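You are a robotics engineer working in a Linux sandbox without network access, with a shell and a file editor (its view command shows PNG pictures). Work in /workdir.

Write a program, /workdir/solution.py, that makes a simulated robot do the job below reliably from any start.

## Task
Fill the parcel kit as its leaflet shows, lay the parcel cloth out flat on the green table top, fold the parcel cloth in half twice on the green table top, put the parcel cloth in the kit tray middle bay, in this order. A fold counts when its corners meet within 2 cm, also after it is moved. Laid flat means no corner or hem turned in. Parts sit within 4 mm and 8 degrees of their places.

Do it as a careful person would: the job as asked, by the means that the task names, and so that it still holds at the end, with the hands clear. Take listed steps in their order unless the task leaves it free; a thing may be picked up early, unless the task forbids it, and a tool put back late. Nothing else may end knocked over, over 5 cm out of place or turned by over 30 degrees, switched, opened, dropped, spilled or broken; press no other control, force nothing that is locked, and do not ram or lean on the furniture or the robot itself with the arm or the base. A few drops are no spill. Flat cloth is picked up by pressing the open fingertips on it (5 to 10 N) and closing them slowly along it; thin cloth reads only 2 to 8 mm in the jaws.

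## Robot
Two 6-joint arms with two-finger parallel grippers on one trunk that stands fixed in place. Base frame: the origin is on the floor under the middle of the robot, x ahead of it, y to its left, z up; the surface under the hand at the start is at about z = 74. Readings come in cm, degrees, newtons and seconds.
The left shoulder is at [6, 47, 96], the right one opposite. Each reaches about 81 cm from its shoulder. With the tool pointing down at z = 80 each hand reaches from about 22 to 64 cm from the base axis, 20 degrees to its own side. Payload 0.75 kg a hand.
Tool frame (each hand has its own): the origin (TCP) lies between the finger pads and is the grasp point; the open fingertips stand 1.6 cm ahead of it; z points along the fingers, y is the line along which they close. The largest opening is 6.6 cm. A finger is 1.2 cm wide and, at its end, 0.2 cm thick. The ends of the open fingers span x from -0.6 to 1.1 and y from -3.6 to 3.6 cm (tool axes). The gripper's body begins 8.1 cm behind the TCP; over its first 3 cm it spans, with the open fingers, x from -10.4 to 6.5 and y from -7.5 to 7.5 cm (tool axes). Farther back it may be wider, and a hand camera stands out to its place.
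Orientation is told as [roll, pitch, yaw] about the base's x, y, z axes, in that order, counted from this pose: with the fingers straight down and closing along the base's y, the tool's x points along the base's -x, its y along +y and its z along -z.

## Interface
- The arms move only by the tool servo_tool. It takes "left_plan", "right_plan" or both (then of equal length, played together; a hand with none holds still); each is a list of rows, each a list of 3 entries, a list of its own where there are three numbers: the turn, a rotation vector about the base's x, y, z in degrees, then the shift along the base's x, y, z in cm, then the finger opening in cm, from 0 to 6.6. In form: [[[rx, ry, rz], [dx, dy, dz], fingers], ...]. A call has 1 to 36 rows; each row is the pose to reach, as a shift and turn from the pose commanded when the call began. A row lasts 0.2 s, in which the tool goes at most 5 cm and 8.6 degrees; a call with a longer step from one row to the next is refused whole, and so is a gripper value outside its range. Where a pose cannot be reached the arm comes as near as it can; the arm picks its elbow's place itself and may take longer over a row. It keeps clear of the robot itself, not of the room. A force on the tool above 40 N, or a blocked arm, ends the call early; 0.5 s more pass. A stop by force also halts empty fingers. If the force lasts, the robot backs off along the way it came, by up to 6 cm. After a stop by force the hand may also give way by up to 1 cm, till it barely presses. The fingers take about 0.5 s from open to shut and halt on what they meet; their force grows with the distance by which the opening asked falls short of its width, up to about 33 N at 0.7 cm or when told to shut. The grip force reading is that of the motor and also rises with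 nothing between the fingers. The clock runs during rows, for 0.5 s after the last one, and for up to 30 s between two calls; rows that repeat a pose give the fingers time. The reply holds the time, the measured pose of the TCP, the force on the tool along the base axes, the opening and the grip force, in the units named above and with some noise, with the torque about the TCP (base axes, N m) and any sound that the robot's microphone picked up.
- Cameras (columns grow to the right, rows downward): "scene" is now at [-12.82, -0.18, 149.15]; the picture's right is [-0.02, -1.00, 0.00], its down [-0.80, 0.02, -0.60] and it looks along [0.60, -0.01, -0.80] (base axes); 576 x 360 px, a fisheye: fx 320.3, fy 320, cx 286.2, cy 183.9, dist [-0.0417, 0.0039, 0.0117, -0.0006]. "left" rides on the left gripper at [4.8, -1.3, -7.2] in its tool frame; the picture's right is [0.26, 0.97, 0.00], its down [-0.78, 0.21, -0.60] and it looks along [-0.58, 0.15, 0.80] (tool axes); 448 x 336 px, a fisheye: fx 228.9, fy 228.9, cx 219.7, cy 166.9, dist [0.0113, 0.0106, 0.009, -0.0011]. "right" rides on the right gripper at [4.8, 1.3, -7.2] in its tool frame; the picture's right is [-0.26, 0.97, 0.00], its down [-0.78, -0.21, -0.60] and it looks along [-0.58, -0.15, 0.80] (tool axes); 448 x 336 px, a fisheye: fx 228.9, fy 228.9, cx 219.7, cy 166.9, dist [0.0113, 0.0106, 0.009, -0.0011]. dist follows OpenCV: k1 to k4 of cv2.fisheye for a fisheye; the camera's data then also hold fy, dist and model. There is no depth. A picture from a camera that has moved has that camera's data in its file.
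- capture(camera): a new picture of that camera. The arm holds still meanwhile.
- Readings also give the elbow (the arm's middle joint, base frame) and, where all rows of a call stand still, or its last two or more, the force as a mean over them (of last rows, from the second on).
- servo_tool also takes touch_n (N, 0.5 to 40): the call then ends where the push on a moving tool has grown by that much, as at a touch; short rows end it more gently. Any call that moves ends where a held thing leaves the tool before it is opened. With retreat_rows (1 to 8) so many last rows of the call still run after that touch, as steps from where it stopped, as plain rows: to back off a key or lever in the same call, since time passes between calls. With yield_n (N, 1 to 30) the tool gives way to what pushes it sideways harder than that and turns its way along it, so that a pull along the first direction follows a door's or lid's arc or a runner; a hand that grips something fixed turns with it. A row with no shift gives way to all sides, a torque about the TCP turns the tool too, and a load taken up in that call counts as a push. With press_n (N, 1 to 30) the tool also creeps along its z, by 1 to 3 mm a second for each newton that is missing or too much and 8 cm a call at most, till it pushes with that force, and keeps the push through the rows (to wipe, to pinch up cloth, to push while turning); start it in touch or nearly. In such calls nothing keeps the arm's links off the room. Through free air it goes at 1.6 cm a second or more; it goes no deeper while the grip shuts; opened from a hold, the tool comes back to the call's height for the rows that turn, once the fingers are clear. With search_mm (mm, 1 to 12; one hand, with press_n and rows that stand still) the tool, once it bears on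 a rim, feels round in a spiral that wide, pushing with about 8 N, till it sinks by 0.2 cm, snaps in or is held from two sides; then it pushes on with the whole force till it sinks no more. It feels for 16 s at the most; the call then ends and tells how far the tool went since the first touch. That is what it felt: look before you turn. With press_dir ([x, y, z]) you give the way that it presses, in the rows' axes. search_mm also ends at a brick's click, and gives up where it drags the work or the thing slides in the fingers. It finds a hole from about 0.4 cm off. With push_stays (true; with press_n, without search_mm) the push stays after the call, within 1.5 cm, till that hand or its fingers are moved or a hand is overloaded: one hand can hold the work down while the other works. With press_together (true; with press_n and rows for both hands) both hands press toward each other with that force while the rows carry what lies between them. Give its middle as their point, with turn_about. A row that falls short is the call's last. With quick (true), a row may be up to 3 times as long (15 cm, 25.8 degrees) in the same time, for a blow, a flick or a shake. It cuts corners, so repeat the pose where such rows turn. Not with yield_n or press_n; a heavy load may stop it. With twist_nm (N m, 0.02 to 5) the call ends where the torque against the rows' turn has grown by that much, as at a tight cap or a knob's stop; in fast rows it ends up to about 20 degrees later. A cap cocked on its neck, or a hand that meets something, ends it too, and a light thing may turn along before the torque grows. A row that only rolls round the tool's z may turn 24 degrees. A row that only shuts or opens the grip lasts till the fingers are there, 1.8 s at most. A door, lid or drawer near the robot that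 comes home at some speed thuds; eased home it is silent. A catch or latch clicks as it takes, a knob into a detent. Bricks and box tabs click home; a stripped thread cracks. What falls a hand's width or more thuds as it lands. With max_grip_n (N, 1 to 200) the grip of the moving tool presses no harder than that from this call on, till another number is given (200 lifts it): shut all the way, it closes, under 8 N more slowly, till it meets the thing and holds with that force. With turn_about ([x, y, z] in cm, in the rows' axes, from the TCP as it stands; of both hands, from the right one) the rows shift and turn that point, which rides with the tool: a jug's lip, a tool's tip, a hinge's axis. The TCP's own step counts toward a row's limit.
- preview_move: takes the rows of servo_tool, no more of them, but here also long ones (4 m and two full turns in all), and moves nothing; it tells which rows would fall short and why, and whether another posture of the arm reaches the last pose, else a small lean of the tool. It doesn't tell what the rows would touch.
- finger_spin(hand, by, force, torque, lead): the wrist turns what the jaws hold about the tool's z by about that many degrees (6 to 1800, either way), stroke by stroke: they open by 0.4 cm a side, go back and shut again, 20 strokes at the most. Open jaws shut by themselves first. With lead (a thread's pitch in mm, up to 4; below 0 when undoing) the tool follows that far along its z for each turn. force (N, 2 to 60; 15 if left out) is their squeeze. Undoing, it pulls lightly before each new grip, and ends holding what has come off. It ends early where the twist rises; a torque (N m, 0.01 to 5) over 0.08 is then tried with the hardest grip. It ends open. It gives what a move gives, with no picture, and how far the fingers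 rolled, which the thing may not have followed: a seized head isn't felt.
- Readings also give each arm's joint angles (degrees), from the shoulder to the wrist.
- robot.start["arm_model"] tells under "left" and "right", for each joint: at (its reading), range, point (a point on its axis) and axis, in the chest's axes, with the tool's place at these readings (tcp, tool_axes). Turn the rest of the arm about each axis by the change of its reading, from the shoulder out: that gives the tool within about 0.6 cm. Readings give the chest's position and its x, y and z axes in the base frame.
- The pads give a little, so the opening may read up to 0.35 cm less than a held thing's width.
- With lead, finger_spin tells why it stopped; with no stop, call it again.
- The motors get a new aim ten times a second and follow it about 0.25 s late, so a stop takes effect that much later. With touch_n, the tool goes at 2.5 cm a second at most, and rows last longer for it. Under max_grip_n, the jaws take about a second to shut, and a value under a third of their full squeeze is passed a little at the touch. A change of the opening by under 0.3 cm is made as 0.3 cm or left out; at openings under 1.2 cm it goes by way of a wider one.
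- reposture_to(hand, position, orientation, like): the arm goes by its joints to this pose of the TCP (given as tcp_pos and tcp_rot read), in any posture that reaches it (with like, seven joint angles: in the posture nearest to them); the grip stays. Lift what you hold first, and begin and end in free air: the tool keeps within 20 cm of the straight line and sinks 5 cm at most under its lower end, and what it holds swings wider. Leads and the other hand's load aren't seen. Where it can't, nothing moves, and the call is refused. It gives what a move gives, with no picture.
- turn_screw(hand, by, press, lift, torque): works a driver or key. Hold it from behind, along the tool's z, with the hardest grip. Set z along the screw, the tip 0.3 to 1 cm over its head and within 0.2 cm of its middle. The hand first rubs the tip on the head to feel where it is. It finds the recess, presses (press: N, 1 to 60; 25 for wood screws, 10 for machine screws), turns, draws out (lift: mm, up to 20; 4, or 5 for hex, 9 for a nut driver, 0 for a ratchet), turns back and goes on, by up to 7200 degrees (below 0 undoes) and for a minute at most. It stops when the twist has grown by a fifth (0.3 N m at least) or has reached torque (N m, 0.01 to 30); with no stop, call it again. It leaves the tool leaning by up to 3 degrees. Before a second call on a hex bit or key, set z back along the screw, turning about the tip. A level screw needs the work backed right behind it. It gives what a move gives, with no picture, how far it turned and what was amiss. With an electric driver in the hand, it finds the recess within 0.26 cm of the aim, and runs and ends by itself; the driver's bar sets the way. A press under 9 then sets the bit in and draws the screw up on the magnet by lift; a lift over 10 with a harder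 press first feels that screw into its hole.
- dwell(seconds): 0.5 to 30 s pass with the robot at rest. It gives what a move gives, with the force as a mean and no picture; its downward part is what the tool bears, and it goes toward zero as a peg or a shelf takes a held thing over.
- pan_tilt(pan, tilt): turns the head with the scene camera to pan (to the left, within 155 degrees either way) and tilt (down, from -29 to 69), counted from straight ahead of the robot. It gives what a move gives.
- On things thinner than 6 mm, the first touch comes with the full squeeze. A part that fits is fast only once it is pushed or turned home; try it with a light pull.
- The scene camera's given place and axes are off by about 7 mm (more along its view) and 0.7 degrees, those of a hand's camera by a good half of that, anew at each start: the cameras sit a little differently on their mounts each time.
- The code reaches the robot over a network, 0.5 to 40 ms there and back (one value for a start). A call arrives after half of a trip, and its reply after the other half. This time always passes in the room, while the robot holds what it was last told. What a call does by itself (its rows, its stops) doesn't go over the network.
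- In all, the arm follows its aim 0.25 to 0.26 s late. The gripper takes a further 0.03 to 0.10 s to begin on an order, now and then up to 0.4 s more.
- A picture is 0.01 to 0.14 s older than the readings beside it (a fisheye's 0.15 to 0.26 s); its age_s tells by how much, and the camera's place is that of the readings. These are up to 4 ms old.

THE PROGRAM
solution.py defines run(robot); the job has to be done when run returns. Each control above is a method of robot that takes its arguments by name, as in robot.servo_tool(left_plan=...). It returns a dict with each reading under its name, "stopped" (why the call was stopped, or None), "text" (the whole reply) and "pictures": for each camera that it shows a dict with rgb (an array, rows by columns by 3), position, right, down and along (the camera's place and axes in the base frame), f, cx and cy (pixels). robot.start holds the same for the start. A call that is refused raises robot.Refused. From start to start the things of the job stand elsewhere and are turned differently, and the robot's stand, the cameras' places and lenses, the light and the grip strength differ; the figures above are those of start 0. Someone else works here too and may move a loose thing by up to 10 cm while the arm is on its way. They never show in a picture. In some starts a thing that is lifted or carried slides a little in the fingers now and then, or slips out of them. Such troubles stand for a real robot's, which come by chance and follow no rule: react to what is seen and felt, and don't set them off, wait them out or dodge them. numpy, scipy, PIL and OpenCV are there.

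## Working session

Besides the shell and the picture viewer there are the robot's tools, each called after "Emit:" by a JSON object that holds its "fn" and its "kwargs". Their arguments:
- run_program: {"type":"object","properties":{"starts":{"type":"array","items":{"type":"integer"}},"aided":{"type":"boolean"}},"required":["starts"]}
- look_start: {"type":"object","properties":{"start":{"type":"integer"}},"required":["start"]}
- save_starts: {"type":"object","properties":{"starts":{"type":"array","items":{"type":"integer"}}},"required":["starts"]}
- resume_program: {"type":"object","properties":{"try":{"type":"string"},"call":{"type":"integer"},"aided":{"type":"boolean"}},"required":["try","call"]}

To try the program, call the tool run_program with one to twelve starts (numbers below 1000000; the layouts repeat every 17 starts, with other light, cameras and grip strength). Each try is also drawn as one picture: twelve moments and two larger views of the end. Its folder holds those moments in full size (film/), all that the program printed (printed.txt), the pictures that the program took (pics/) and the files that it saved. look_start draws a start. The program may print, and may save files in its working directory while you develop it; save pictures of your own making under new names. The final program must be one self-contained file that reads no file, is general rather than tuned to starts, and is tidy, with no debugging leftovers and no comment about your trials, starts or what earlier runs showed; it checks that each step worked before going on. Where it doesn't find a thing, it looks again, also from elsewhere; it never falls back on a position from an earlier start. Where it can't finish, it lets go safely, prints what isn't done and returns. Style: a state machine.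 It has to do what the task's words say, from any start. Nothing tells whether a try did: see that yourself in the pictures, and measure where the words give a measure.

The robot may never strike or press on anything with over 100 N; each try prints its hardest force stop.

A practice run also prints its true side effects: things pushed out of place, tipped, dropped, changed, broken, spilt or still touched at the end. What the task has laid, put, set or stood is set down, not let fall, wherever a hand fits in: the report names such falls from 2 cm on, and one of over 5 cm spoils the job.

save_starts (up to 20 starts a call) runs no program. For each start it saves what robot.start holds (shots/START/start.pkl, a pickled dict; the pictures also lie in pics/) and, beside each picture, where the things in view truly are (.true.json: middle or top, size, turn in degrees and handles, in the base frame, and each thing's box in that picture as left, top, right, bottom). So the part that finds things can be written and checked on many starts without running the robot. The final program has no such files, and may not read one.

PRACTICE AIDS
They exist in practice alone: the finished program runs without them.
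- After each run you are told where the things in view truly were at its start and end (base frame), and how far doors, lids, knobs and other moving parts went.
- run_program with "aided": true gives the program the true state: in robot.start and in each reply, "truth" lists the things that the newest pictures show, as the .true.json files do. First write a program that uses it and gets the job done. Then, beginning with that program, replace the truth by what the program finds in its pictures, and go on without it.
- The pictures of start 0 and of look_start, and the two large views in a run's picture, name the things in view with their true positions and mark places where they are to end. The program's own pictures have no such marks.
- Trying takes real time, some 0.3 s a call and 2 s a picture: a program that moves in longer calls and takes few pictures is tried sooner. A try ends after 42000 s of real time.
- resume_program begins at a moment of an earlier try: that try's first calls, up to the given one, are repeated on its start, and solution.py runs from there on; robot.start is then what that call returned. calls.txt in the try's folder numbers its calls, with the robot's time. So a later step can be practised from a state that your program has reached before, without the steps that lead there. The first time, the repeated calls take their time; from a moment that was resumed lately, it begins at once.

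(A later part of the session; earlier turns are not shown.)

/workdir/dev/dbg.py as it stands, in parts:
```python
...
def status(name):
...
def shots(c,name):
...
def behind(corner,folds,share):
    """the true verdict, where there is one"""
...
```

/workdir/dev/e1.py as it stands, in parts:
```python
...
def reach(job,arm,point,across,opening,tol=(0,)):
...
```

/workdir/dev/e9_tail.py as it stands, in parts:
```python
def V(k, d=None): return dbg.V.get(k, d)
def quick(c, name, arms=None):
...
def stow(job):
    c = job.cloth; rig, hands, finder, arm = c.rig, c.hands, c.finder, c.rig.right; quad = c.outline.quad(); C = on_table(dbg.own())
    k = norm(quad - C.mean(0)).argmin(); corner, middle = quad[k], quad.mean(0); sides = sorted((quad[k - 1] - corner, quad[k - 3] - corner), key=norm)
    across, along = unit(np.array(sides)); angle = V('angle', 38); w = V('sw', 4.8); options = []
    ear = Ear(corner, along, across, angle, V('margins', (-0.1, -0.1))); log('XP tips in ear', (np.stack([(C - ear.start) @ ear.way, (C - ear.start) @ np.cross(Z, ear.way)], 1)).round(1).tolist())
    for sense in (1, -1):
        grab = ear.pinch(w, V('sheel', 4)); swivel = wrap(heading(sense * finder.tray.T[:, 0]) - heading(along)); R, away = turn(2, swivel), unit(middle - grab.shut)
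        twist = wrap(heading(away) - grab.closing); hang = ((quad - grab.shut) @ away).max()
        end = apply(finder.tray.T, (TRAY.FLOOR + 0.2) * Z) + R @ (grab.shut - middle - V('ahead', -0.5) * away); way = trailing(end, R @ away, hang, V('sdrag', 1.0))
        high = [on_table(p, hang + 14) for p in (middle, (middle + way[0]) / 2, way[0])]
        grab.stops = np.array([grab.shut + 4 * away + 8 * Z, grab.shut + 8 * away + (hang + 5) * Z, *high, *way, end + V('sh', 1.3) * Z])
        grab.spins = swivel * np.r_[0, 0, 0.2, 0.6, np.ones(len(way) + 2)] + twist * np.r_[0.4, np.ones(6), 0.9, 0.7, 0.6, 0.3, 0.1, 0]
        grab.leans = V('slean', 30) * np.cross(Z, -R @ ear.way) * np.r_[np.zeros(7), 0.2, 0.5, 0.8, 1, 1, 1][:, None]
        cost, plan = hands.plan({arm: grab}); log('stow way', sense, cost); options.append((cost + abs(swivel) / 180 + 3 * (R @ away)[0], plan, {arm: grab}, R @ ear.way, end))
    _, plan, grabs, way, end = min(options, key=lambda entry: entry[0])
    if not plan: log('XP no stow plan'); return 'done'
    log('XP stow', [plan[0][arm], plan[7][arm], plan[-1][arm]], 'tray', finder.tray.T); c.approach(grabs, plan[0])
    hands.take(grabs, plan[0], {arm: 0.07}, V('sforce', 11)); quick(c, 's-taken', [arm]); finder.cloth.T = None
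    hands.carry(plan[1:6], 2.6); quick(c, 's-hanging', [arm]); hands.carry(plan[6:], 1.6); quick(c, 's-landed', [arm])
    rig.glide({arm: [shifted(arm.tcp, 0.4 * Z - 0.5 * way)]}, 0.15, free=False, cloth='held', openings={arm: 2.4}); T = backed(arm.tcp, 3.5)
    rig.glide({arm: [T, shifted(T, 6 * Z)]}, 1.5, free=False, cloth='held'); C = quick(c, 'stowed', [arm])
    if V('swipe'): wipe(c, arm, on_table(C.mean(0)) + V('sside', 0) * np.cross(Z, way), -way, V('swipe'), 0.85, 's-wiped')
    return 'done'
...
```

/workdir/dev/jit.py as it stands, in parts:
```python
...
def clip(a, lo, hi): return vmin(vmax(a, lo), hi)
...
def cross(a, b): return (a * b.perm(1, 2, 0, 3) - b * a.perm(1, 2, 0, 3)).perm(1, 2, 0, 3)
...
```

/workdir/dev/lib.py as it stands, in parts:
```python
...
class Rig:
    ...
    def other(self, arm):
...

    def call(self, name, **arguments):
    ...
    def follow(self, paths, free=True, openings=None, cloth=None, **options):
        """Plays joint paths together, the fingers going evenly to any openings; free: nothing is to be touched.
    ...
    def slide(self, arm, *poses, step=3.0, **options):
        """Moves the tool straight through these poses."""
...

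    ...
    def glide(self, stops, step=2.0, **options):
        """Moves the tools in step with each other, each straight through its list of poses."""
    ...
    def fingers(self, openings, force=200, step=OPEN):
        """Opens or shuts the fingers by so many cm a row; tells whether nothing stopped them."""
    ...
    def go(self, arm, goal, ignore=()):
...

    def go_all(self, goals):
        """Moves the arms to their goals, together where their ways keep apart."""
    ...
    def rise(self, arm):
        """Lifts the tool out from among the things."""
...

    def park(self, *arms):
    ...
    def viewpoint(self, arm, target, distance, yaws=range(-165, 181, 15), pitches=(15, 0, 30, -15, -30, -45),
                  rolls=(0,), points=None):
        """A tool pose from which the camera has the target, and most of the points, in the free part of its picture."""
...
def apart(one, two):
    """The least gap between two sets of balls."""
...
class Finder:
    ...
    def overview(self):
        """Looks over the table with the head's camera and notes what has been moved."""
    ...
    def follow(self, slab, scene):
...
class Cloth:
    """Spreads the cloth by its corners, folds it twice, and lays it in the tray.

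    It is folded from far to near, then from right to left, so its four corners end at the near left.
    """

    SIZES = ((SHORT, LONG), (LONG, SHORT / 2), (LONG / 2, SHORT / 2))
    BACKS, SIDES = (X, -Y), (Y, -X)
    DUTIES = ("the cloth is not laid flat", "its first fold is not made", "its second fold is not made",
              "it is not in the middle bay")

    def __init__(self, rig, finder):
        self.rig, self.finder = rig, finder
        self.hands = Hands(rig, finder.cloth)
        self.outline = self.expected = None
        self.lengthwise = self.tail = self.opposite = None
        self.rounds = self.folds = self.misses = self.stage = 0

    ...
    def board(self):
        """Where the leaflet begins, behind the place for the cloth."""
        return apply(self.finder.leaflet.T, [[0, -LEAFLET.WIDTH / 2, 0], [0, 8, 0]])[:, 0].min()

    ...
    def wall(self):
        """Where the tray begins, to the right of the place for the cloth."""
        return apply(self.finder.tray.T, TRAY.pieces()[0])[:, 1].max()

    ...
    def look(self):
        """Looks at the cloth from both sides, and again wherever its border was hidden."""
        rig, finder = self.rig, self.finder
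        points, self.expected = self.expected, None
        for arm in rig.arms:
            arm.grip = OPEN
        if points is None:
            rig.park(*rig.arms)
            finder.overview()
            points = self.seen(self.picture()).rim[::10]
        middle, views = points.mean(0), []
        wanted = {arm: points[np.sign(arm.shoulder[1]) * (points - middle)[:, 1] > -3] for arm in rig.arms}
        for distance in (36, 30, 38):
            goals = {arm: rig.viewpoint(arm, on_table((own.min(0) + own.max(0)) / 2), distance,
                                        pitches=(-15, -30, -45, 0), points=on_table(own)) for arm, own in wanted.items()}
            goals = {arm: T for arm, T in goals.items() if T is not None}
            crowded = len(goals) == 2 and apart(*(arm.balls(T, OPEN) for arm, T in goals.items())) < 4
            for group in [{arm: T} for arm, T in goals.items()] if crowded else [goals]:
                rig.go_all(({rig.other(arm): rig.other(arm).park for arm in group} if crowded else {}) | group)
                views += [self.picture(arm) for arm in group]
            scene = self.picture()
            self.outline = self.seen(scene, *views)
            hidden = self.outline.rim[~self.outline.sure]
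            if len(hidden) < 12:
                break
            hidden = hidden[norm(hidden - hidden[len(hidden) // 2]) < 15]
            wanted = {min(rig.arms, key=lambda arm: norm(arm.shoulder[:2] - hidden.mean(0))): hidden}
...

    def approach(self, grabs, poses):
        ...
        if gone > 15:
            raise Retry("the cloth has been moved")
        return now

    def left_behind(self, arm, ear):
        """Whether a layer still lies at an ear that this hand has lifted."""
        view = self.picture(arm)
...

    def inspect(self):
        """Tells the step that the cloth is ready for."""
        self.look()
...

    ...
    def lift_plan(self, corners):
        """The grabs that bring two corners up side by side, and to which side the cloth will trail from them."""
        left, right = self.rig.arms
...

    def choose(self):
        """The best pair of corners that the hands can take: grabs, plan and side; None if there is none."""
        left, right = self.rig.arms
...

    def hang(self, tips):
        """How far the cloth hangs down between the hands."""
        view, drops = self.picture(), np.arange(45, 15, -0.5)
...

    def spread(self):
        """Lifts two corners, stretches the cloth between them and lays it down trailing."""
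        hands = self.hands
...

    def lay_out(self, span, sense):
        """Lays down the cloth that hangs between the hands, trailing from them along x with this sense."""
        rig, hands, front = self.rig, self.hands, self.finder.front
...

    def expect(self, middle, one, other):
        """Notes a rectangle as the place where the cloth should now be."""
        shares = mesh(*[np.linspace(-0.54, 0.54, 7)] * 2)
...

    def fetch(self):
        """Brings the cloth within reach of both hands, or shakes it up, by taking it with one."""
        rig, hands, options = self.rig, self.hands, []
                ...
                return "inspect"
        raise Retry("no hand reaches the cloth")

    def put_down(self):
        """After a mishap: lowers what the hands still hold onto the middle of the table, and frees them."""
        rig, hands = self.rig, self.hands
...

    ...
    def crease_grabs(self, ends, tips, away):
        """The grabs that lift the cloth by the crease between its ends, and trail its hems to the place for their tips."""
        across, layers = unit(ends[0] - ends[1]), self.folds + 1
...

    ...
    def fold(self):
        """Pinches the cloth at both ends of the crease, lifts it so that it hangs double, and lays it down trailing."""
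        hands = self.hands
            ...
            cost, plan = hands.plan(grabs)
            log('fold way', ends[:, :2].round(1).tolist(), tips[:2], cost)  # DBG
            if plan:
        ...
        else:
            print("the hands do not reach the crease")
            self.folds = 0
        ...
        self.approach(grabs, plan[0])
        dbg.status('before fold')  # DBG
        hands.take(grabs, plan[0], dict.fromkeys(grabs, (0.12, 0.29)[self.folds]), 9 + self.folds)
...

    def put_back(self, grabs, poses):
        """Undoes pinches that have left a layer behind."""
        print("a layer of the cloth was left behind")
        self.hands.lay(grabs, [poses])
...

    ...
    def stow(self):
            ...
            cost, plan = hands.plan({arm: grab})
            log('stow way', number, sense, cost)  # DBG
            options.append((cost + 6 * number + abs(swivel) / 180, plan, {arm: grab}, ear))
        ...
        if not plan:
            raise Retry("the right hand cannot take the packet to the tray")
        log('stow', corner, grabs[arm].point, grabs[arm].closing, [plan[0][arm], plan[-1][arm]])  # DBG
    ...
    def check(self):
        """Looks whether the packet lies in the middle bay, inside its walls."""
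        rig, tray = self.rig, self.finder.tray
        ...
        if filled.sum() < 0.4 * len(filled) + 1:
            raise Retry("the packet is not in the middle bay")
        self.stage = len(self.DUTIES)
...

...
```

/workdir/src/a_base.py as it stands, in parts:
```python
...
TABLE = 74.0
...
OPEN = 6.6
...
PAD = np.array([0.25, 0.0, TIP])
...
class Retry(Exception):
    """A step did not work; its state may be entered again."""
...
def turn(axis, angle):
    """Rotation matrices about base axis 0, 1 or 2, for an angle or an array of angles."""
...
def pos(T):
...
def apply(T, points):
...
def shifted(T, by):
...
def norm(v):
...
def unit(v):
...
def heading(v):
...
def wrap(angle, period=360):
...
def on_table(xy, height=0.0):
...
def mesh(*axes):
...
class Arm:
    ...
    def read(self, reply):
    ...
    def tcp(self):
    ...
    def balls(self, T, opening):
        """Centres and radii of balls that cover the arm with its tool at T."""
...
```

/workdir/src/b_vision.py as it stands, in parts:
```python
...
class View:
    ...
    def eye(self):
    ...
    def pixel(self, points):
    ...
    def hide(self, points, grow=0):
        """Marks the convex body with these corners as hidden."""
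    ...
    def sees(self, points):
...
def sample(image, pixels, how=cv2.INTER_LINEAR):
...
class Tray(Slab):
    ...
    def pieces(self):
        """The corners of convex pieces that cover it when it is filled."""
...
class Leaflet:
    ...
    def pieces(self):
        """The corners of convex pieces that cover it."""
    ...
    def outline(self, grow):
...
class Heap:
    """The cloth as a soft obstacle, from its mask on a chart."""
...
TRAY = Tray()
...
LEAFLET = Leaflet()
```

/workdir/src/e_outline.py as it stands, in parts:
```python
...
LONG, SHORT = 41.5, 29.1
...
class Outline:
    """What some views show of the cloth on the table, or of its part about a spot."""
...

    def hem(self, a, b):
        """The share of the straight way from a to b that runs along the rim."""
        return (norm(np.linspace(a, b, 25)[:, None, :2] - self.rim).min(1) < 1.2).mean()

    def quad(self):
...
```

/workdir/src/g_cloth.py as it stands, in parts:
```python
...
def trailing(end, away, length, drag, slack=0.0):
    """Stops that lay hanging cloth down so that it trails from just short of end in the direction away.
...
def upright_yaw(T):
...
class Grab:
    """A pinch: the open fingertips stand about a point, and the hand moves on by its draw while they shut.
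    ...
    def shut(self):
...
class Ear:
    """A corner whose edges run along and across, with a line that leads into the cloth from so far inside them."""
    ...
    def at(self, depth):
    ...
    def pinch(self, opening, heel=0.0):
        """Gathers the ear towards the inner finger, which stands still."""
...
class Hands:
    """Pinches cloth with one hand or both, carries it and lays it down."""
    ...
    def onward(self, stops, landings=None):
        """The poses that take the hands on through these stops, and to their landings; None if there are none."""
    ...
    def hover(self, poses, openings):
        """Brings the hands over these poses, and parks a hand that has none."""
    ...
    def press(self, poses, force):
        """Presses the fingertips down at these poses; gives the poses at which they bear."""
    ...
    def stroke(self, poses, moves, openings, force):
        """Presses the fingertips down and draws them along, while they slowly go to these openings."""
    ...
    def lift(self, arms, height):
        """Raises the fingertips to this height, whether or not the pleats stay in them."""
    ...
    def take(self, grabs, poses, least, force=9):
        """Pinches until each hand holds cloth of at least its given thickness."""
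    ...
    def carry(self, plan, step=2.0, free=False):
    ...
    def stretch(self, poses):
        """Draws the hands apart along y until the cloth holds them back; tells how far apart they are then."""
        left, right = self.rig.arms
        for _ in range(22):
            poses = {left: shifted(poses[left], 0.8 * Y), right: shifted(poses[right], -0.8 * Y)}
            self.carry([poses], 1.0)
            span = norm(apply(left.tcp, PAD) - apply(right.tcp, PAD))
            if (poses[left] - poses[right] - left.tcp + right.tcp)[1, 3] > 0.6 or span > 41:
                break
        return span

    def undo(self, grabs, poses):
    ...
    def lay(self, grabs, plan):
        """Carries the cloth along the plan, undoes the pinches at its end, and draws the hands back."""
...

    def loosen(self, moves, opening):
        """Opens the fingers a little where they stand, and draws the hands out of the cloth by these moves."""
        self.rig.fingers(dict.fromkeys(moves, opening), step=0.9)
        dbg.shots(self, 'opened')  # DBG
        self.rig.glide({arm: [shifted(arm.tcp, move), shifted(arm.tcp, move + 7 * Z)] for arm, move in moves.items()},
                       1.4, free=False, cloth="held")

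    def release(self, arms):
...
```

View /workdir/pics/a.png

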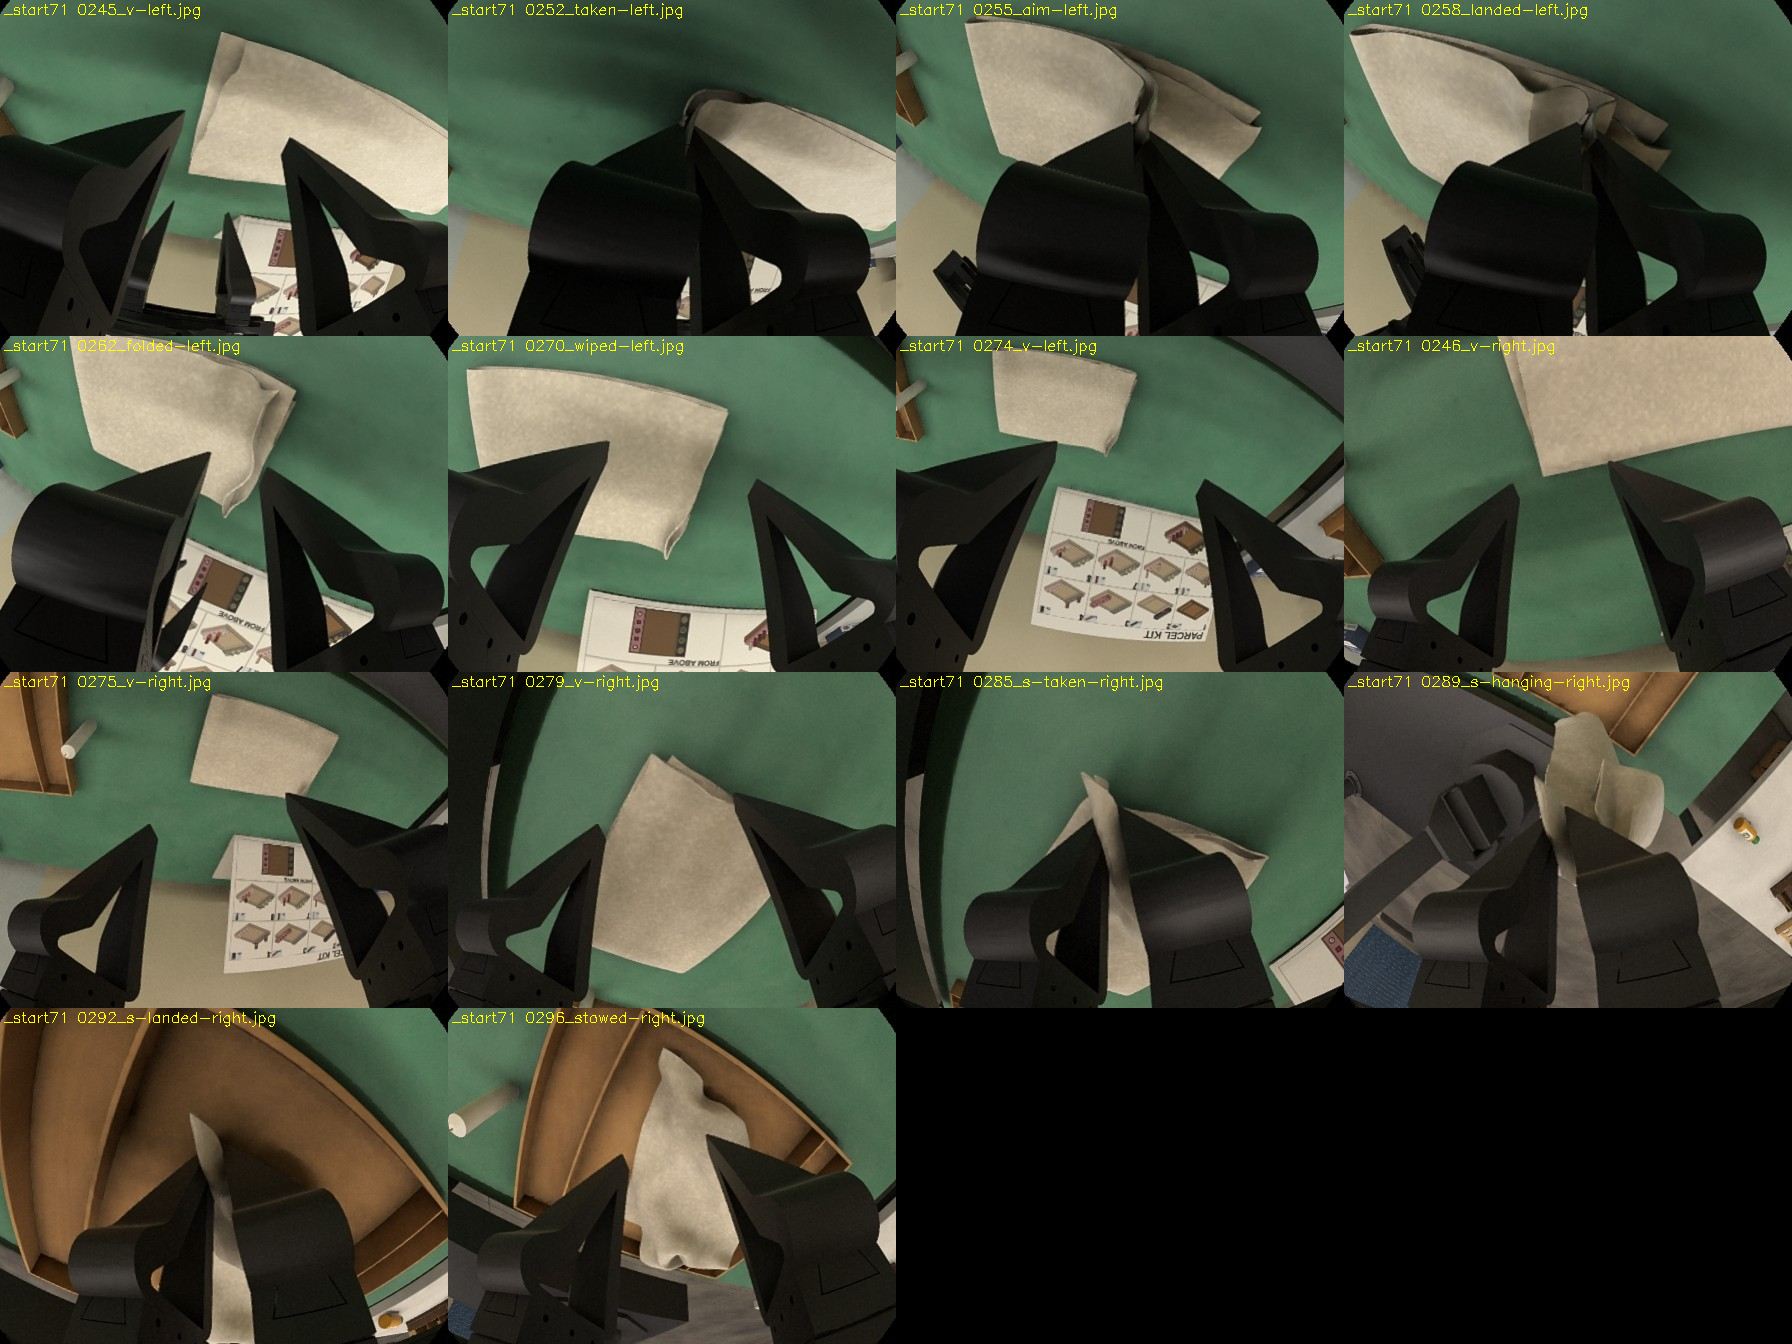

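```bash
cd /workdir && cp -r src src_020 && grep -n "^from\|^import" src/a_base.py && python3 - <<'EOF'
import re
p='/workdir/src/e_outline.py'; s=open(p).read()
s=s.replace('''    def hem(self, a, b):
        """The share of the straight way from a to b that runs along the rim."""
        return (norm(np.linspace(a, b, 25)[:, None, :2] - self.rim).min(1) < 1.2).mean()
''','''    def between(self, a, b):
        """The share of the rim that lies between two points on it, the shorter way round."""
        share = abs(norm(self.rim - a[:2]).argmin() - norm(self.rim - b[:2]).argmin()) / len(self.rim)
        return min(share, 1 - share)
''')
open(p,'w').write(s)

p='/workdir/src/g_cloth.py'; s=open(p).read()
s=s.replace('''        left, right = self.rig.arms
        for _ in range(22):
            poses = {left: shifted(poses[left], 0.8 * Y), right: shifted(poses[right], -0.8 * Y)}
            self.carry([poses], 1.0)
            span = norm(apply(left.tcp, PAD) - apply(right.tcp, PAD))
            if (poses[left] - poses[right] - left.tcp + right.tcp)[1, 3] > 0.6 or span > 41:
                break
        return span
''','''        (left, right), lags = self.rig.arms, []
        for _ in range(22):
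            poses = {left: shifted(poses[left], 0.8 * Y), right: shifted(poses[right], -0.8 * Y)}
            self.carry([poses], 1.0)
            span = norm(apply(left.tcp, PAD) - apply(right.tcp, PAD))
            lags.append((poses[left] - poses[right] - left.tcp + right.tcp)[1, 3])
            if lags[-1] > min(lags) + 0.8 or span > 41:
                break
        log('stretch', span, lags)  # DBG
        return span
''')
s=s.replace('''    def loosen(self, moves, opening):
        """Opens the fingers a little where they stand, and draws the hands out of the cloth by these moves."""
        self.rig.fingers(dict.fromkeys(moves, opening), step=0.9)
        dbg.shots(self, 'opened')  # DBG
        self.rig.glide({arm: [shifted(arm.tcp, move), shifted(arm.tcp, move + 7 * Z)] for arm, move in moves.items()},
                       1.4, free=False, cloth="held")
''','''    def loosen(self, arms, opening, move, way_out):
        """Opens the fingers a little while the hands make a small move, and draws them out of the cloth."""
        self.rig.glide({arm: [shifted(arm.tcp, move)] for arm in arms}, norm(move) / 4, free=False, cloth="held",
                       openings=dict.fromkeys(arms, opening))
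        self.rig.glide({arm: [shifted(arm.tcp, way_out), shifted(arm.tcp, way_out + 6 * Z)] for arm in arms},
                       1.5, free=False, cloth="held")

    def wipe(self, grabs, poses):
        """Smooths ears outward: of each hand, the inner finger pins the cloth while the other sweeps over it."""
        self.rig.glide({arm: [shifted(T, 3.5 * Z)] for arm, T in poses.items()}, 1.5, openings=dict.fromkeys(poses, 0.9))
        self.stroke(poses, {arm: -0.86 * grabs[arm].draw for arm in poses}, dict.fromkeys(poses, OPEN), 5)
        self.lift(poses, 8)
''')
open(p,'w').write(s)
EOF
cat > src/h_cloth.py <<'EOF'
# ---------------------------------------------------------------- laying out, folding and stowing the cloth

class Cloth:
    """Spreads the cloth by its corners, folds it twice, and lays it in the tray.

    It is folded from far to near, then from right to left, so its four corners end at the near left.
    """

    SIZES = ((SHORT, LONG), (LONG, SHORT / 2), (LONG / 2, SHORT / 2))
    DUTIES = ("the cloth is not laid flat", "its first fold is not made", "its second fold is not made",
              "it is not in the middle bay")

    def __init__(self, rig, finder):
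        self.rig, self.finder = rig, finder
        self.hands = Hands(rig, finder.cloth)
        self.outline = self.expected = self.tail = self.pinched = None
        self.spans = []
        self.rounds = self.folds = self.misses = self.stage = 0
        self.smoothed = False

    @property
    def board(self):
        """Where the leaflet begins, behind the place for the cloth."""
        return apply(self.finder.leaflet.T, [[0, -LEAFLET.WIDTH / 2, 0], [0, 8, 0]])[:, 0].min()

    @property
    def wall(self):
        """Where the tray begins, to the right of the place for the cloth."""
        return apply(self.finder.tray.T, TRAY.pieces()[0])[:, 1].max()

    # ------------------------------------------------------------ looking

    def picture(self, arm=None):
        view = self.rig.picture(arm)
        for thing in (self.finder.leaflet, self.finder.tray):
            for piece in thing.shape.pieces():
                view.hide(apply(thing.T, piece), 2)
        dbg.view(self, view)  # DBG
        return view

    def seen(self, *views):
        return Outline(views, self.finder.front)

    def expect(self, middle, one, other):
        """Notes a rectangle as the place where the cloth should now be."""
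        shares = mesh(*[np.linspace(-0.54, 0.54, 7)] * 2)
        points = (middle + shares[np.abs(shares).max(1) > 0.5] @ (one, other))[:, :2]
        self.expected = np.maximum(points, (self.finder.front + 0.8, -np.inf))

    def look(self):
        """Looks at the cloth from both sides, and again wherever its border was hidden."""
        rig, finder = self.rig, self.finder
        points, self.expected = self.expected, None
        for arm in rig.arms:
            arm.grip = OPEN
        if points is None:
            rig.park(*rig.arms)
            finder.overview()
            points = self.seen(self.picture()).rim[::10]
        middle, views = points.mean(0), []
        wanted = {arm: points[np.sign(arm.shoulder[1]) * (points - middle)[:, 1] > -3] for arm in rig.arms}
        for distance in (36, 30, 38):
            goals = {arm: rig.viewpoint(arm, on_table((own.min(0) + own.max(0)) / 2), distance,
                                        pitches=(-15, -30, -45, 0), points=on_table(own)) for arm, own in wanted.items()}
            goals = {arm: T for arm, T in goals.items() if T is not None}
            crowded = len(goals) == 2 and apart(*(arm.balls(T, OPEN) for arm, T in goals.items())) < 4
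            for group in [{arm: T} for arm, T in goals.items()] if crowded else [goals]:
                rig.go_all(({rig.other(arm): rig.other(arm).park for arm in group} if crowded else {}) | group)
                views += [self.picture(arm) for arm in group]
            scene = self.picture()
            self.outline = self.seen(scene, *views)
            hidden = self.outline.rim[~self.outline.sure]
            if len(hidden) < 12:
                break
            hidden = hidden[norm(hidden - hidden[len(hidden) // 2]) < 15]
            wanted = {min(rig.arms, key=lambda arm: norm(arm.shoulder[:2] - hidden.mean(0))): hidden}
        finder.cloth.shape, finder.cloth.T = Heap(self.outline.chart, self.outline.mask), np.eye(4)
        dbg.outline(self, [scene] + views)  # DBG

    def approach(self, grabs, poses):
        """Brings the hands over their pinches, makes sure that the cloth still lies as it did, and gives their views."""
        self.hands.hover({arm: shifted(T, -grabs[arm].draw) for arm, T in poses.items()},
                         {arm: grab.opening for arm, grab in grabs.items()})
        views = {arm: self.picture(arm) for arm in grabs}
        now = self.seen(*views.values())
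        inner = cv2.erode(np.uint8(self.outline.mask), np.ones((7, 7))) > 0
        gone = (inner & (now.seen > 0) & (now.values < 0.2)).sum() * Outline.STEP ** 2
        log('gone', gone)  # DBG
        if gone > 15:
            raise Retry("the cloth has been moved")
        return views

    def offset(self, view, ear, reach):
        """How far from its supposed place the view shows an ear's tip; nothing, if it shows none within reach."""
        try:
            now = Outline([view], self.finder.front, ear.tip)
        except Retry:
            return np.zeros(3)
        rim = on_table(now.rim[now.sure & (norm(now.rim - ear.tip[:2]) < reach)])
        point = rim[(rim @ (ear.along + ear.across)).argmin()] if len(rim) else ear.tip
        tip = now.tip(point, ear.along, ear.across, 4.5, 1.2)
        log('offset', ear.tip[:2], point[:2], tip)  # DBG
        return np.zeros(3) if tip is None or norm(tip - point) > 1.8 else tip - ear.tip

    def inspect(self):
        """Tells the step that the cloth is ready for."""
        self.look()
        size, flat = self.SIZES[self.folds], self.folds == 0
        if flat and not self.smoothed and not self.outline.fault(size, 2.2, 3.5, False):
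            return "smooth"
        fault = self.outline.fault(size, *((1.2, 2.2), (2.4, 3.5), (2.8, 3.5))[self.folds], flat)
        if fault and self.folds and dbg.V.get('go on'): log('FAULT', fault); fault = None  # DBG
        if fault:
            print(f"the cloth is not {'flat' if flat else 'folded well'} yet: {fault}")
            self.folds = self.misses = 0
        self.stage = 0 if fault else self.folds + 1
        return "spread" if fault else ("fold", "fold over", "stow")[self.folds]

    # ------------------------------------------------------------ spreading

    def pairs(self):
        """Pairs of corners, the most promising first: those that look most like the ends of a long hem."""
        found, last = [], np.array(self.spans[-2:])
        short = 0.25 if self.spans and last[-1] < 32.5 else 1.0 if len(last) == 2 and (abs(last - 36) < 4).all() else 0.6
        for a, b in itertools.combinations(self.outline.corners()[:7], 2):
            share, angle = self.outline.between(a.point, b.point), abs(wrap(a.inward - b.inward))
            adjacent, long = expit(28 * (0.39 - share)), expit(60 * share - 0.06 * angle - 10)
            value = 0.1 + adjacent * (long + short * (1 - long))
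            for corner in (a, b):
                value *= np.interp(corner.score, (0, 0.1, 0.2, 0.4, 0.55), (0.3, 0.45, 0.7, 1.1, 1.25))
                if self.tail is not None and (corner.point - self.outline.middle) @ self.tail > 4:
                    value *= 1.25
            if self.tail is not None and last[-1] >= 40:
                value *= 1 if sum(norm(self.pinched - corner.point).min() < 8 for corner in (a, b)) == 1 else 0.1
            if 17 < norm(b.point - a.point) < LONG + 2.5:
                found.append((value, a, b))
        return sorted(found, key=lambda entry: -entry[0])

    @staticmethod
    def corner_grab(corner):
        return Grab(corner.point + 2.3 * turn(2, corner.inward)[:, 0], corner.inward + 90, 4.4,
                    slack=30 if corner.score > 0.2 else 45)

    def lift_plan(self, corners):
        """The grabs that bring two corners up side by side, and to which side the cloth will trail from them."""
        left, right = self.rig.arms
        grabs = {arm: self.corner_grab(corner) for arm, corner in corners.items()}
        line, middle = grabs[left].point - grabs[right].point, (grabs[left].point + grabs[right].point) / 2
        body = sum(c.score * turn(2, c.inward)[:, 0] for c in corners.values()) + 0.02 * (self.outline.middle - middle)
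        sense, swivel = np.sign(np.cross(body, line)[2]), wrap(90 - heading(line))
        shares = np.array([0, 0.33, 0.66, 1])
        centres = middle + shares[:, None] * (on_table((36, 6)) - middle) + (7 + 25 * shares[:, None]) * Z
        for arm, side in ((left, 1), (right, -1)):
            spin = np.clip(wrap(90 - 90 * sense - 45 * side * sense - corners[arm].inward - swivel), -50, 50)
            grabs[arm].stops = [*(centres + side * 0.46 * turn(2, shares * swivel) @ line),
                                on_table((35 - 12 * sense, 9 + 18 * side), 1)]
            grabs[arm].spins = np.r_[shares, 1] * (swivel + spin)
        return grabs, sense

    def choose(self):
        """The best pair of corners that the hands can take: grabs, plan and side; None if there is none."""
        left, right = self.rig.arms
        pairs, ease, options = self.pairs(), {}, []
        least = 0.18 if norm(self.outline.middle - on_table((36, 5))) > 13 else 0
        for value, a, b in pairs:
            for corners in ({left: a, right: b}, {left: b, right: a}):
                for key in corners.items():
                    if key not in ease:
                        ease[key] = self.hands.ease(key[0], self.corner_grab(key[1]))
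                if unit(corners[left].point - corners[right].point)[1] > -0.45 and value > least * pairs[0][0]:
                    options.append((sum(ease[key] for key in corners.items()) / 6 - np.log(value), corners))
        for cost, corners in sorted(options, key=lambda entry: entry[0])[:6]:
            if np.isfinite(cost):
                grabs, sense = self.lift_plan(corners)
                effort, plan = self.hands.plan(grabs)
                log('pair', cost, effort, sense, [(a.name, c.point[:2], c.inward, c.score) for a, c in corners.items()])  # DBG
                if plan:
                    return grabs, plan, sense
        return None

    def hang(self, tips):
        """How far the cloth hangs down between the hands."""
        view, drops = self.picture(), np.arange(45, 15, -0.5)
        points = np.linspace(*tips, 15)[:, None] - drops[:, None] * Z
        covered = (sample(view.covered(), view.pixel(points)) * view.sees(points)).mean(0) > 0.25
        log('hang', drops[covered.argmax()], covered.any())  # DBG
        return np.clip(drops[covered.argmax()] - 1 if covered.any() else SHORT - 3, 24, LONG - 3)

    def spread(self):
        """Lifts two corners, stretches the cloth between them and lays it down trailing."""
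        hands = self.hands
        self.rounds += 1
        choice = self.choose()
        if not choice or self.rounds % 8 == 0:
            return "fetch"
        grabs, plan, sense = choice
        self.approach(grabs, plan[0])
        hands.take(grabs, plan[0], dict.fromkeys(grabs, 0.12))
        self.finder.cloth.T, self.smoothed = None, False
        hands.carry(plan[1:-1], 2.5)
        self.lay_out(hands.stretch(plan[-2]), sense)
        return "inspect"

    def lay_out(self, span, sense):
        """Lays down the cloth that hangs between the hands, trailing from them along x with this sense."""
        rig, hands, front = self.rig, self.hands, self.finder.front
        sides = dict(zip(rig.arms, (Y, -Y)))
        length = SHORT - 3 if span < 40 else 23.0
        if span <= 32.5:
            hands.carry(hands.onward({arm: [on_table((35, 4), 44) + span / 2 * side] for arm, side in sides.items()}), 2.5)
            length = self.hang([apply(arm.tcp, PAD) for arm in rig.arms])
        depth = min(length + 3, SHORT)
        least = front + (1.3 if front < 20 else 2.5)
        near = np.clip(self.board - SHORT - 4.4, least, max(23, least)) + (SHORT - depth) / 2
        drag = np.clip(self.board - 0.5 - near - depth if sense > 0 else near - 17.8, 2.0, 5)
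        for smoothing, back, aside in itertools.product((True, False), (0, 1.5, 3.5), (0, -2.5, 3)):
            middle = on_table((near + depth / 2, max(9.3 if span > 32.5 else 6, self.wall + 8 + span / 2) + aside))
            end = middle - sense * (depth / 2 - 3 - back) * X
            way = trailing(end, sense * X, length, drag, length + 3 - depth)
            way = way if smoothing else np.vstack([way, end + 0.8 * Z])
            draws = {arm: 1.5 * (sense * X - side) for arm, side in sides.items()}
            landings = {arm: Grab(end + span / 2 * side - draws[arm], upright_yaw(arm.tcp) + 90, 4.6, draws[arm], 30)
                        for arm, side in sides.items() if smoothing}
            plan = hands.onward({arm: way + span / 2 * side for arm, side in sides.items()}, landings)
            if plan:
                break
        log('lay', span, sense, near, length, smoothing, back, aside, plan and list(plan[-1].values()))  # DBG
        if landings:
            hands.lay(landings, plan)
        else:
            hands.carry(plan)
            hands.release(rig.arms)
        self.tail, self.pinched = sense * X, end + np.outer((0.5, -0.5), span * Y)
        self.spans.append(span)
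        self.expect(middle, X * depth, Y * max(span + 6, 34))

    def smooth(self):
        """Wipes out the corners that were pinched, and any other that is not sharp."""
        hands, quad = self.hands, self.outline.quad()
        sharp = [corner.point for corner in self.outline.corners() if corner.score > 0.3]
        self.smoothed, self.expected = True, self.outline.rim[::10]
        for row in np.split(np.argsort(quad[:, 0]), 2):
            ears = {}
            for arm, k in zip(self.rig.arms, row[np.argsort(-quad[row, 1])]):
                if (all(norm(point - quad[k]) > 1.2 for point in sharp)
                        or self.tail is not None and norm(self.pinched - quad[k]).min() < 9):
                    sides = unit(quad[k - 3] - quad[k]), unit(quad[k - 1] - quad[k])
                    options = [Ear(quad[k], *sides, angle, (0, 0)).pinch(OPEN, -1) for angle in (45, 30, 60)]
                    costs = [hands.ease(arm, grab) + 1.5 * bool(number) for number, grab in enumerate(options)]
                    log('smooth', arm.name, quad[k][:2], costs)  # DBG
                    if np.isfinite(min(costs)):
                        ears[arm] = options[np.argmin(costs)]
            plan = ears and hands.plan(ears)[1]
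            if plan:
                hands.hover(plan[0], dict.fromkeys(ears, 0.9))
                hands.wipe(ears, plan[0])
        return "inspect"

    def fetch(self):
        """Brings the cloth within reach of both hands, or shakes it up, by taking it with one."""
        hands, options = self.hands, []
        middle, shake = self.outline.middle, self.rounds % 8 == 0
        for corner, arm in itertools.product(self.outline.corners()[:7], self.rig.arms):
            grab = self.corner_grab(corner)
            lead = unit(on_table((36, 3)) - middle)
            end = on_table((36, 3), 1) + 9 * lead
            grab.stops = [grab.point + 6 * Z, *([on_table((33, 3 - 8 * arm.sign), 44)] * shake), end + 6 * Z, end]
            grab.spins = np.zeros(len(grab.stops))
            options.append((hands.ease(arm, grab) / 3 - 3 * unit(corner.point - middle) @ lead - corner.score, arm, grab))
        for _, arm, grab in sorted(options, key=lambda entry: entry[0])[:6]:
            plan = hands.plan({arm: grab})[1]
            if plan:
                log('fetch', arm.name, grab.point, grab.stops[-1])  # DBG
                self.approach({arm: grab}, plan[0])
                hands.take({arm: grab}, plan[0], {arm: 0.12})
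                self.finder.cloth.T = self.tail = None
                hands.carry(plan[1:], 2.5)
                hands.release([arm])
                return "inspect"
        raise Retry("no hand reaches the cloth")

    def put_down(self):
        """After a mishap: lowers what the hands still hold onto the middle of the table, and frees them."""
        rig, hands = self.rig, self.hands
        arms, self.expected = hands.holding, None
        for arm in rig.arms:
            if arm not in arms:
                rig.fingers({arm: max(arm.width, 3.0)})
                rig.rise(arm)
        if len(arms) == 1:
            rig.park(rig.other(arms[0]))
        tips = np.array([apply(arm.tcp, PAD) for arm in arms])
        if arms and (tips[:, 2].max() > TABLE + 4 or tips[:, 1].max() < self.wall):
            middle, height = tips.mean(0), tips[:, 2].max() - TABLE
            offsets = (tips - middle) * (1, 1, 0)
            offsets *= 15 / max(15, norm(offsets[0]))
            lifts = [on_table(middle, 36), on_table((38, 2), 36)] * int(middle[1] < self.wall + 5)
            for x, y in ((29, 6), (33, 9), (27, 0), (36, 3)):
                way = np.array((lifts or [on_table((42, y), min(height, 36))])
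                               + [on_table((x + 7, y), min(height, 36) / 2 + 1), on_table((x, y), 1)])
                plan = hands.onward({arm: way + offset for arm, offset in zip(arms, offsets)})
                if plan:
                    hands.carry(plan)
                    break
            self.tail = None
        if arms:
            hands.release(arms)

    # ------------------------------------------------------------ folding

    def crease_grabs(self, ends, tips):
        """The grabs that lift the cloth by the crease between its ends, and trail its hems to the place for their tips."""
        across, hang = unit(ends[0] - ends[1]), (SHORT - 5.5) / 2
        swivel, half, end = wrap(90 - heading(across)), norm(ends[0] - ends[1]) / 2 - 2.8, tips + (hang + 0.5) * X
        way = np.vstack([trailing(end, -X, hang, 5) + 0.3 * Z, end + 0.7 * Z])
        middle, grabs = ends.mean(0) - 0.33 * np.cross(across, Z), {}
        for arm, sense in zip(self.rig.arms, (1, -1)):
            grab = grabs[arm] = Grab(middle + sense * half * across, heading(across) + 90, 5.5)
            grab.stops = np.vstack([grab.point + (hang + 5) * Z, way + sense * half * Y])
            grab.spins = swivel * np.r_[0, np.ones(len(way))]
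        return grabs

    def fold(self):
        """Pinches the cloth at both ends of the crease, lifts it so that it hangs double, and lays it down trailing."""
        hands, quad = self.hands, self.outline.quad()
        middles = (quad + np.roll(quad, -1, 0)) / 2
        ends = max((middles[::2], middles[1::2]), key=lambda ends: norm(ends[0] - ends[1]))
        for x, y in itertools.product((0, 1.5, -1.5), (13.5, 11.5)):
            tips = on_table((max(28.5, self.finder.front + 5.5) + x, y))
            grabs = self.crease_grabs(ends[np.argsort(-ends[:, 1])], tips)
            cost, plan = hands.plan(grabs)
            log('fold way', ends[:, :2].round(1).tolist(), tips[:2], cost)  # DBG
            if plan:
                break
        else:
            print("the hands do not reach the crease")
            return "spread"
        self.approach(grabs, plan[0])
        dbg.status('before fold')  # DBG
        hands.take(grabs, plan[0], dict.fromkeys(grabs, 0.12))
        self.finder.cloth.T = self.tail = None
        hands.carry(plan[1:3], 2.0)
        self.rig.call("dwell", seconds=0.5)
        hands.carry(plan[3:], 1.5)
        hands.loosen(grabs, 3.0, 0.1 * Z, 2.5 * (X + Z))
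        self.expect(tips + SHORT / 4 * X, SHORT / 2 * X, LONG * Y)
        self.folds = 1
        return "inspect"

    def fold_over(self):
        """Lifts the strip's right end with both hands, and turns it over onto the left end, which it draws near."""
        rig, hands, quad = self.rig, self.hands, self.outline.quad()
        start, end = (row[np.argsort(row[:, 0])] for row in np.split(quad[np.argsort(quad[:, 1])], 2))
        along = unit(end[1] - start[1])
        across = np.cross(along, Z)
        ears = {rig.left: Ear(start[0], along, across, 0, (-0.65, 1.5)), rig.right: Ear(start[1], along, -across, 0, (-0.6, 1.6))}
        grabs = {arm: ear.pinch(4.6, 1.2) for arm, ear in ears.items()}
        arc = np.array([(-22.5, 22), (-18.5, 19), (-9, 13), (-3, 5.5), (0, 1.5)]) @ (along, Z)
        for y in max(5, self.wall + 24.5) + np.array([0, 1.5, -1.5]):
            move = (y - grabs[rig.left].shut[1]) * along
            for grab in grabs.values():
                grab.stops, grab.spins = grab.shut + np.vstack([3 * along + 6 * Z, move + arc]), np.zeros(6)
            cost, plan = hands.plan(grabs)
            log('fold over way', start[:, :2].round(1).tolist(), y, cost, plan and list(plan[0].values()))  # DBG
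            if plan:
                break
        else:
            print("the hands do not reach the end of the folded cloth")
            self.folds = 0
            return "spread"
        views = self.approach(grabs, plan[0])
        poses = {arm: shifted(T, self.offset(views[arm], ears[arm], 2)) for arm, T in plan[0].items()}
        dbg.quick(self, 'before', rig.left)  # DBG
        hands.take(grabs, poses, dict.fromkeys(grabs, 0.24))
        dbg.quick(self, 'taken', rig.left)  # DBG
        self.finder.cloth.T = None
        hands.carry(plan[1:-1], 2.2)
        tail = Ear(start[0] + move + 7.7 * along, -along, across, 0, (0, 0))
        corner = tail.tip + self.offset(self.picture(rig.left), tail, 3.5)
        dbg.quick(self, 'aim', None, corner)  # DBG
        pads = {arm: apply(arm.tcp, PAD) * (1, 1, 0) for arm in grabs}
        goal = on_table(corner - 3.95 * along + 1.9 * across, 1.5) - pads[rig.left]
        hands.carry(hands.onward({arm: [pad + goal + 1.5 * Z, pad + goal] for arm, pad in pads.items()}), 1.0)
        hands.loosen(grabs, 2.4, 1.2 * along, along + 3 * Z)
        dbg.quick(self, 'folded', rig.left)  # DBG
        self.expect(corner - LONG / 4 * along + SHORT / 4 * across, LONG / 2 * along, SHORT / 2 * across)
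        self.folds, self.misses = 2, 0
        grabs = {rig.left: Ear(corner + 0.4 * Z, -along, across, 0, (-0.35, 1.9)).pinch(OPEN, -1)}
        plan = hands.plan(grabs)[1]
        if plan:
            rig.slide(rig.right, shifted(rig.right.tcp, 4 * Z - 10 * Y))
            hands.wipe(grabs, plan[0])
        return "inspect"

    # ------------------------------------------------------------ stowing

    def berths(self, along):
        """Where the packet's middle is to lie, and the turns that set its long side along the bay."""
        tray = self.finder.tray.T
        return [(apply(tray, (TRAY.FLOOR + 0.2) * Z), wrap(heading(sense * tray[:, 0]) - heading(along))) for sense in (1, -1)]

    def packet_grab(self, ear, quad, place, swivel):
        """The grab across the ear that holds its four corners together, and trails the packet to its place."""
        grab, middle = Grab(ear.at(5.2), heading(ear.way) + 90, OPEN), quad.mean(0)
        grab = dbg.V['grab'](ear) if 'grab' in dbg.V else grab  # DBG
        R, away = turn(2, swivel), unit(middle - grab.shut)
        hang, end = ((quad - grab.shut) @ away).max(), place + R @ (grab.shut - middle + 0.7 * away)
        way = np.vstack([trailing(end, R @ away, hang, 1.0), end + 0.6 * Z])
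        high = [on_table(point, hang + 13) for point in (middle, (middle + way[0]) / 2, way[0])]
        grab.stops = np.array([grab.shut + 4 * away + 8 * Z, grab.shut + 8 * away + (hang + 5) * Z, *high, *way])
        grab.spins = swivel * np.r_[0, 0, 0.2, 0.6, np.ones(len(way) + 1)]
        if 'dress' in dbg.V: dbg.V['dress'](grab, R @ ear.way)  # DBG
        return grab

    def left_behind(self, arm, ear):
        """Whether a layer still lies at an ear that this hand has lifted."""
        view = self.picture(arm)
        points = ear.start + mesh(np.linspace(0.3, 2.5, 8), np.linspace(0.3, 2.5, 8)) @ (ear.along, ear.across)
        share = (sample(view.covered(), view.pixel(points)) * view.sees(points)).mean()
        log('behind', share, view.sees(points).mean()); dbg.quick(self, 's-lifted'); share = dbg.behind(ear.tip, self.folds, share)  # DBG
        return share > 0.3

    def stow(self):
        """Takes the packet by its four corners, trails it into the middle bay, and pats the corners down."""
        rig, hands, finder, arm = self.rig, self.hands, self.finder, self.rig.right
        finder.follow(finder.tray, rig.picture())
        quad = self.outline.quad()
        k = (quad @ (X - Y)).argmin()
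        across, along = unit(np.array(sorted((quad[k - 1] - quad[k], quad[k - 3] - quad[k]), key=norm)))
        ear, options = Ear(quad[k], along, across, 45, (0, 0)), []
        for place, swivel in self.berths(along):
            grab = self.packet_grab(ear, quad, place, swivel)
            cost, plan = hands.plan({arm: grab})
            log('stow way', swivel, cost)  # DBG
            options.append((cost + abs(swivel) / 180 + 3 * (turn(2, swivel) @ ear.way)[0], plan, grab, turn(2, swivel)))
        _, plan, grab, R = min(options, key=lambda entry: entry[0])
        if not plan:
            raise Retry("the right hand cannot take the packet to the tray")
        log('stow', quad[k], grab.point, grab.closing, [plan[0][arm], plan[-1][arm]])  # DBG
        view = self.approach({arm: grab}, plan[0])[arm]
        poses = {arm: shifted(plan[0][arm], self.offset(view, ear, 2))}
        dbg.quick(self, 's-before')  # DBG
        hands.take({arm: grab}, poses, {arm: 0.3}, 10)
        hands.carry(plan[1:2])
        if self.left_behind(arm, ear):
            print("a layer of the cloth was left behind")
            hands.lay({arm: grab}, [poses])
            self.expected, self.misses = self.outline.rim[::10], self.misses + 1
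            return "inspect"
        finder.cloth.T = None
        hands.carry(plan[2:6], 2.6)
        dbg.quick(self, 's-hanging', arm)  # DBG
        hands.carry(plan[6:], 1.6)
        dbg.quick(self, 's-landed', arm)  # DBG
        if 'let go' in dbg.V: dbg.V['let go'](self, grab, R @ ear.way, plan)  # DBG
        else:  # DBG
         hands.loosen([arm], 4.0, 0.1 * Z, -3.5 * arm.tcp[:3, 2])
        dbg.quick(self, 's-opened', arm)  # DBG
        self.pat(arm, grab.stops[-1] + R @ (ear.at(2.4) - grab.shut), heading(R @ ear.way))
        dbg.quick(self, 's-patted', arm)  # DBG
        return "check"

    def pat(self, arm, point, closing):
        plan = self.hands.plan({arm: Grab(point, closing, 0.9, slack=45)})[1]
        if plan:
            self.rig.glide({arm: [shifted(plan[0][arm], 4.5 * Z)]}, 1.5, openings={arm: 0.9})
            self.hands.press(plan[0], 6)
            self.hands.lift([arm], 9)

    def check(self):
        """Looks whether the packet lies in the middle bay, inside its walls."""
        rig, tray = self.rig, self.finder.tray
        floor = apply(tray.T, mesh(np.linspace(-7, 7, 15), np.linspace(-5, 5, 11), [TRAY.FLOOR + 1]))
        walls = apply(tray.T, TRAY.lines[np.abs(TRAY.lines[:, 1]) < 10, :3])
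        rig.right.grip = OPEN
        goal = rig.viewpoint(rig.right, pos(tray.T), 28, pitches=(-30, -15, -45, 0), points=walls)
        if goal is not None:
            rig.go(rig.right, goal)
        view = rig.picture(rig.right)
        filled, covered = ((sample(view.share("cloth", "white", "tinted"), view.pixel(points)) > 0.5)[view.sees(points)]
                           for points in (floor, walls))
        log('check', filled.sum(), len(filled), covered.sum(), len(covered)); dbg.view(self, view, 'check'); dbg.quick(self, 'stowed')  # DBG
        if filled.sum() < 0.4 * len(filled) + 1:
            raise Retry("the packet is not in the middle bay")
        self.stage = len(self.DUTIES)
        return "finish"
EOF
sed -n 1,30p src/a_base.py; grep -n "def eased" -A8 src/a_base.py
```

```text
6:import copy
7:import itertools
8:import re
9:import sys; sys.path.insert(0, '/workdir/dev'); import dbg; from dbg import log, snap, keep  # DBG
11:import cv2
12:import numpy as np
13:from scipy.optimize import least_squares
"""Fills the parcel kit, then lays out, folds and stows the parcel cloth.

The job is a state machine (see Job.STATES). Lengths are cm, angles degrees,
poses 4 x 4 matrices in the base frame.
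"""
import copy
import itertools
import re
import sys; sys.path.insert(0, '/workdir/dev'); import dbg; from dbg import log, snap, keep  # DBG

import cv2
import numpy as np
from scipy.optimize import least_squares

TABLE = 74.0
X, Y, Z = np.eye(3)
DOWN = np.diag([-1.0, 1.0, -1.0])
OPEN = 6.6
TIP = 1.6
PAD = np.array([0.25, 0.0, TIP])
VERBOSE = False  # DBG


class Retry(Exception):
    """A step did not work; its state may be entered again."""


# ---------------------------------------------------------------- geometry

def rot(vector):
316:def eased(rows):
317-    """Shares of a way that takes so many rows at full speed, slower at both ends."""
318-    steps = np.r_[0.45, np.ones(int(np.ceil(max(rows - 1.2, 0)))), 0.55, 0.2]
319-    return np.cumsum(steps) / steps.sum()
320-
321-
322-def camera_pose(picture):
323-    u, _, v = np.linalg.svd(np.array([picture["right"], picture["down"], picture["along"]], float).T)
324-    return pose(picture["position"], u @ v)
```

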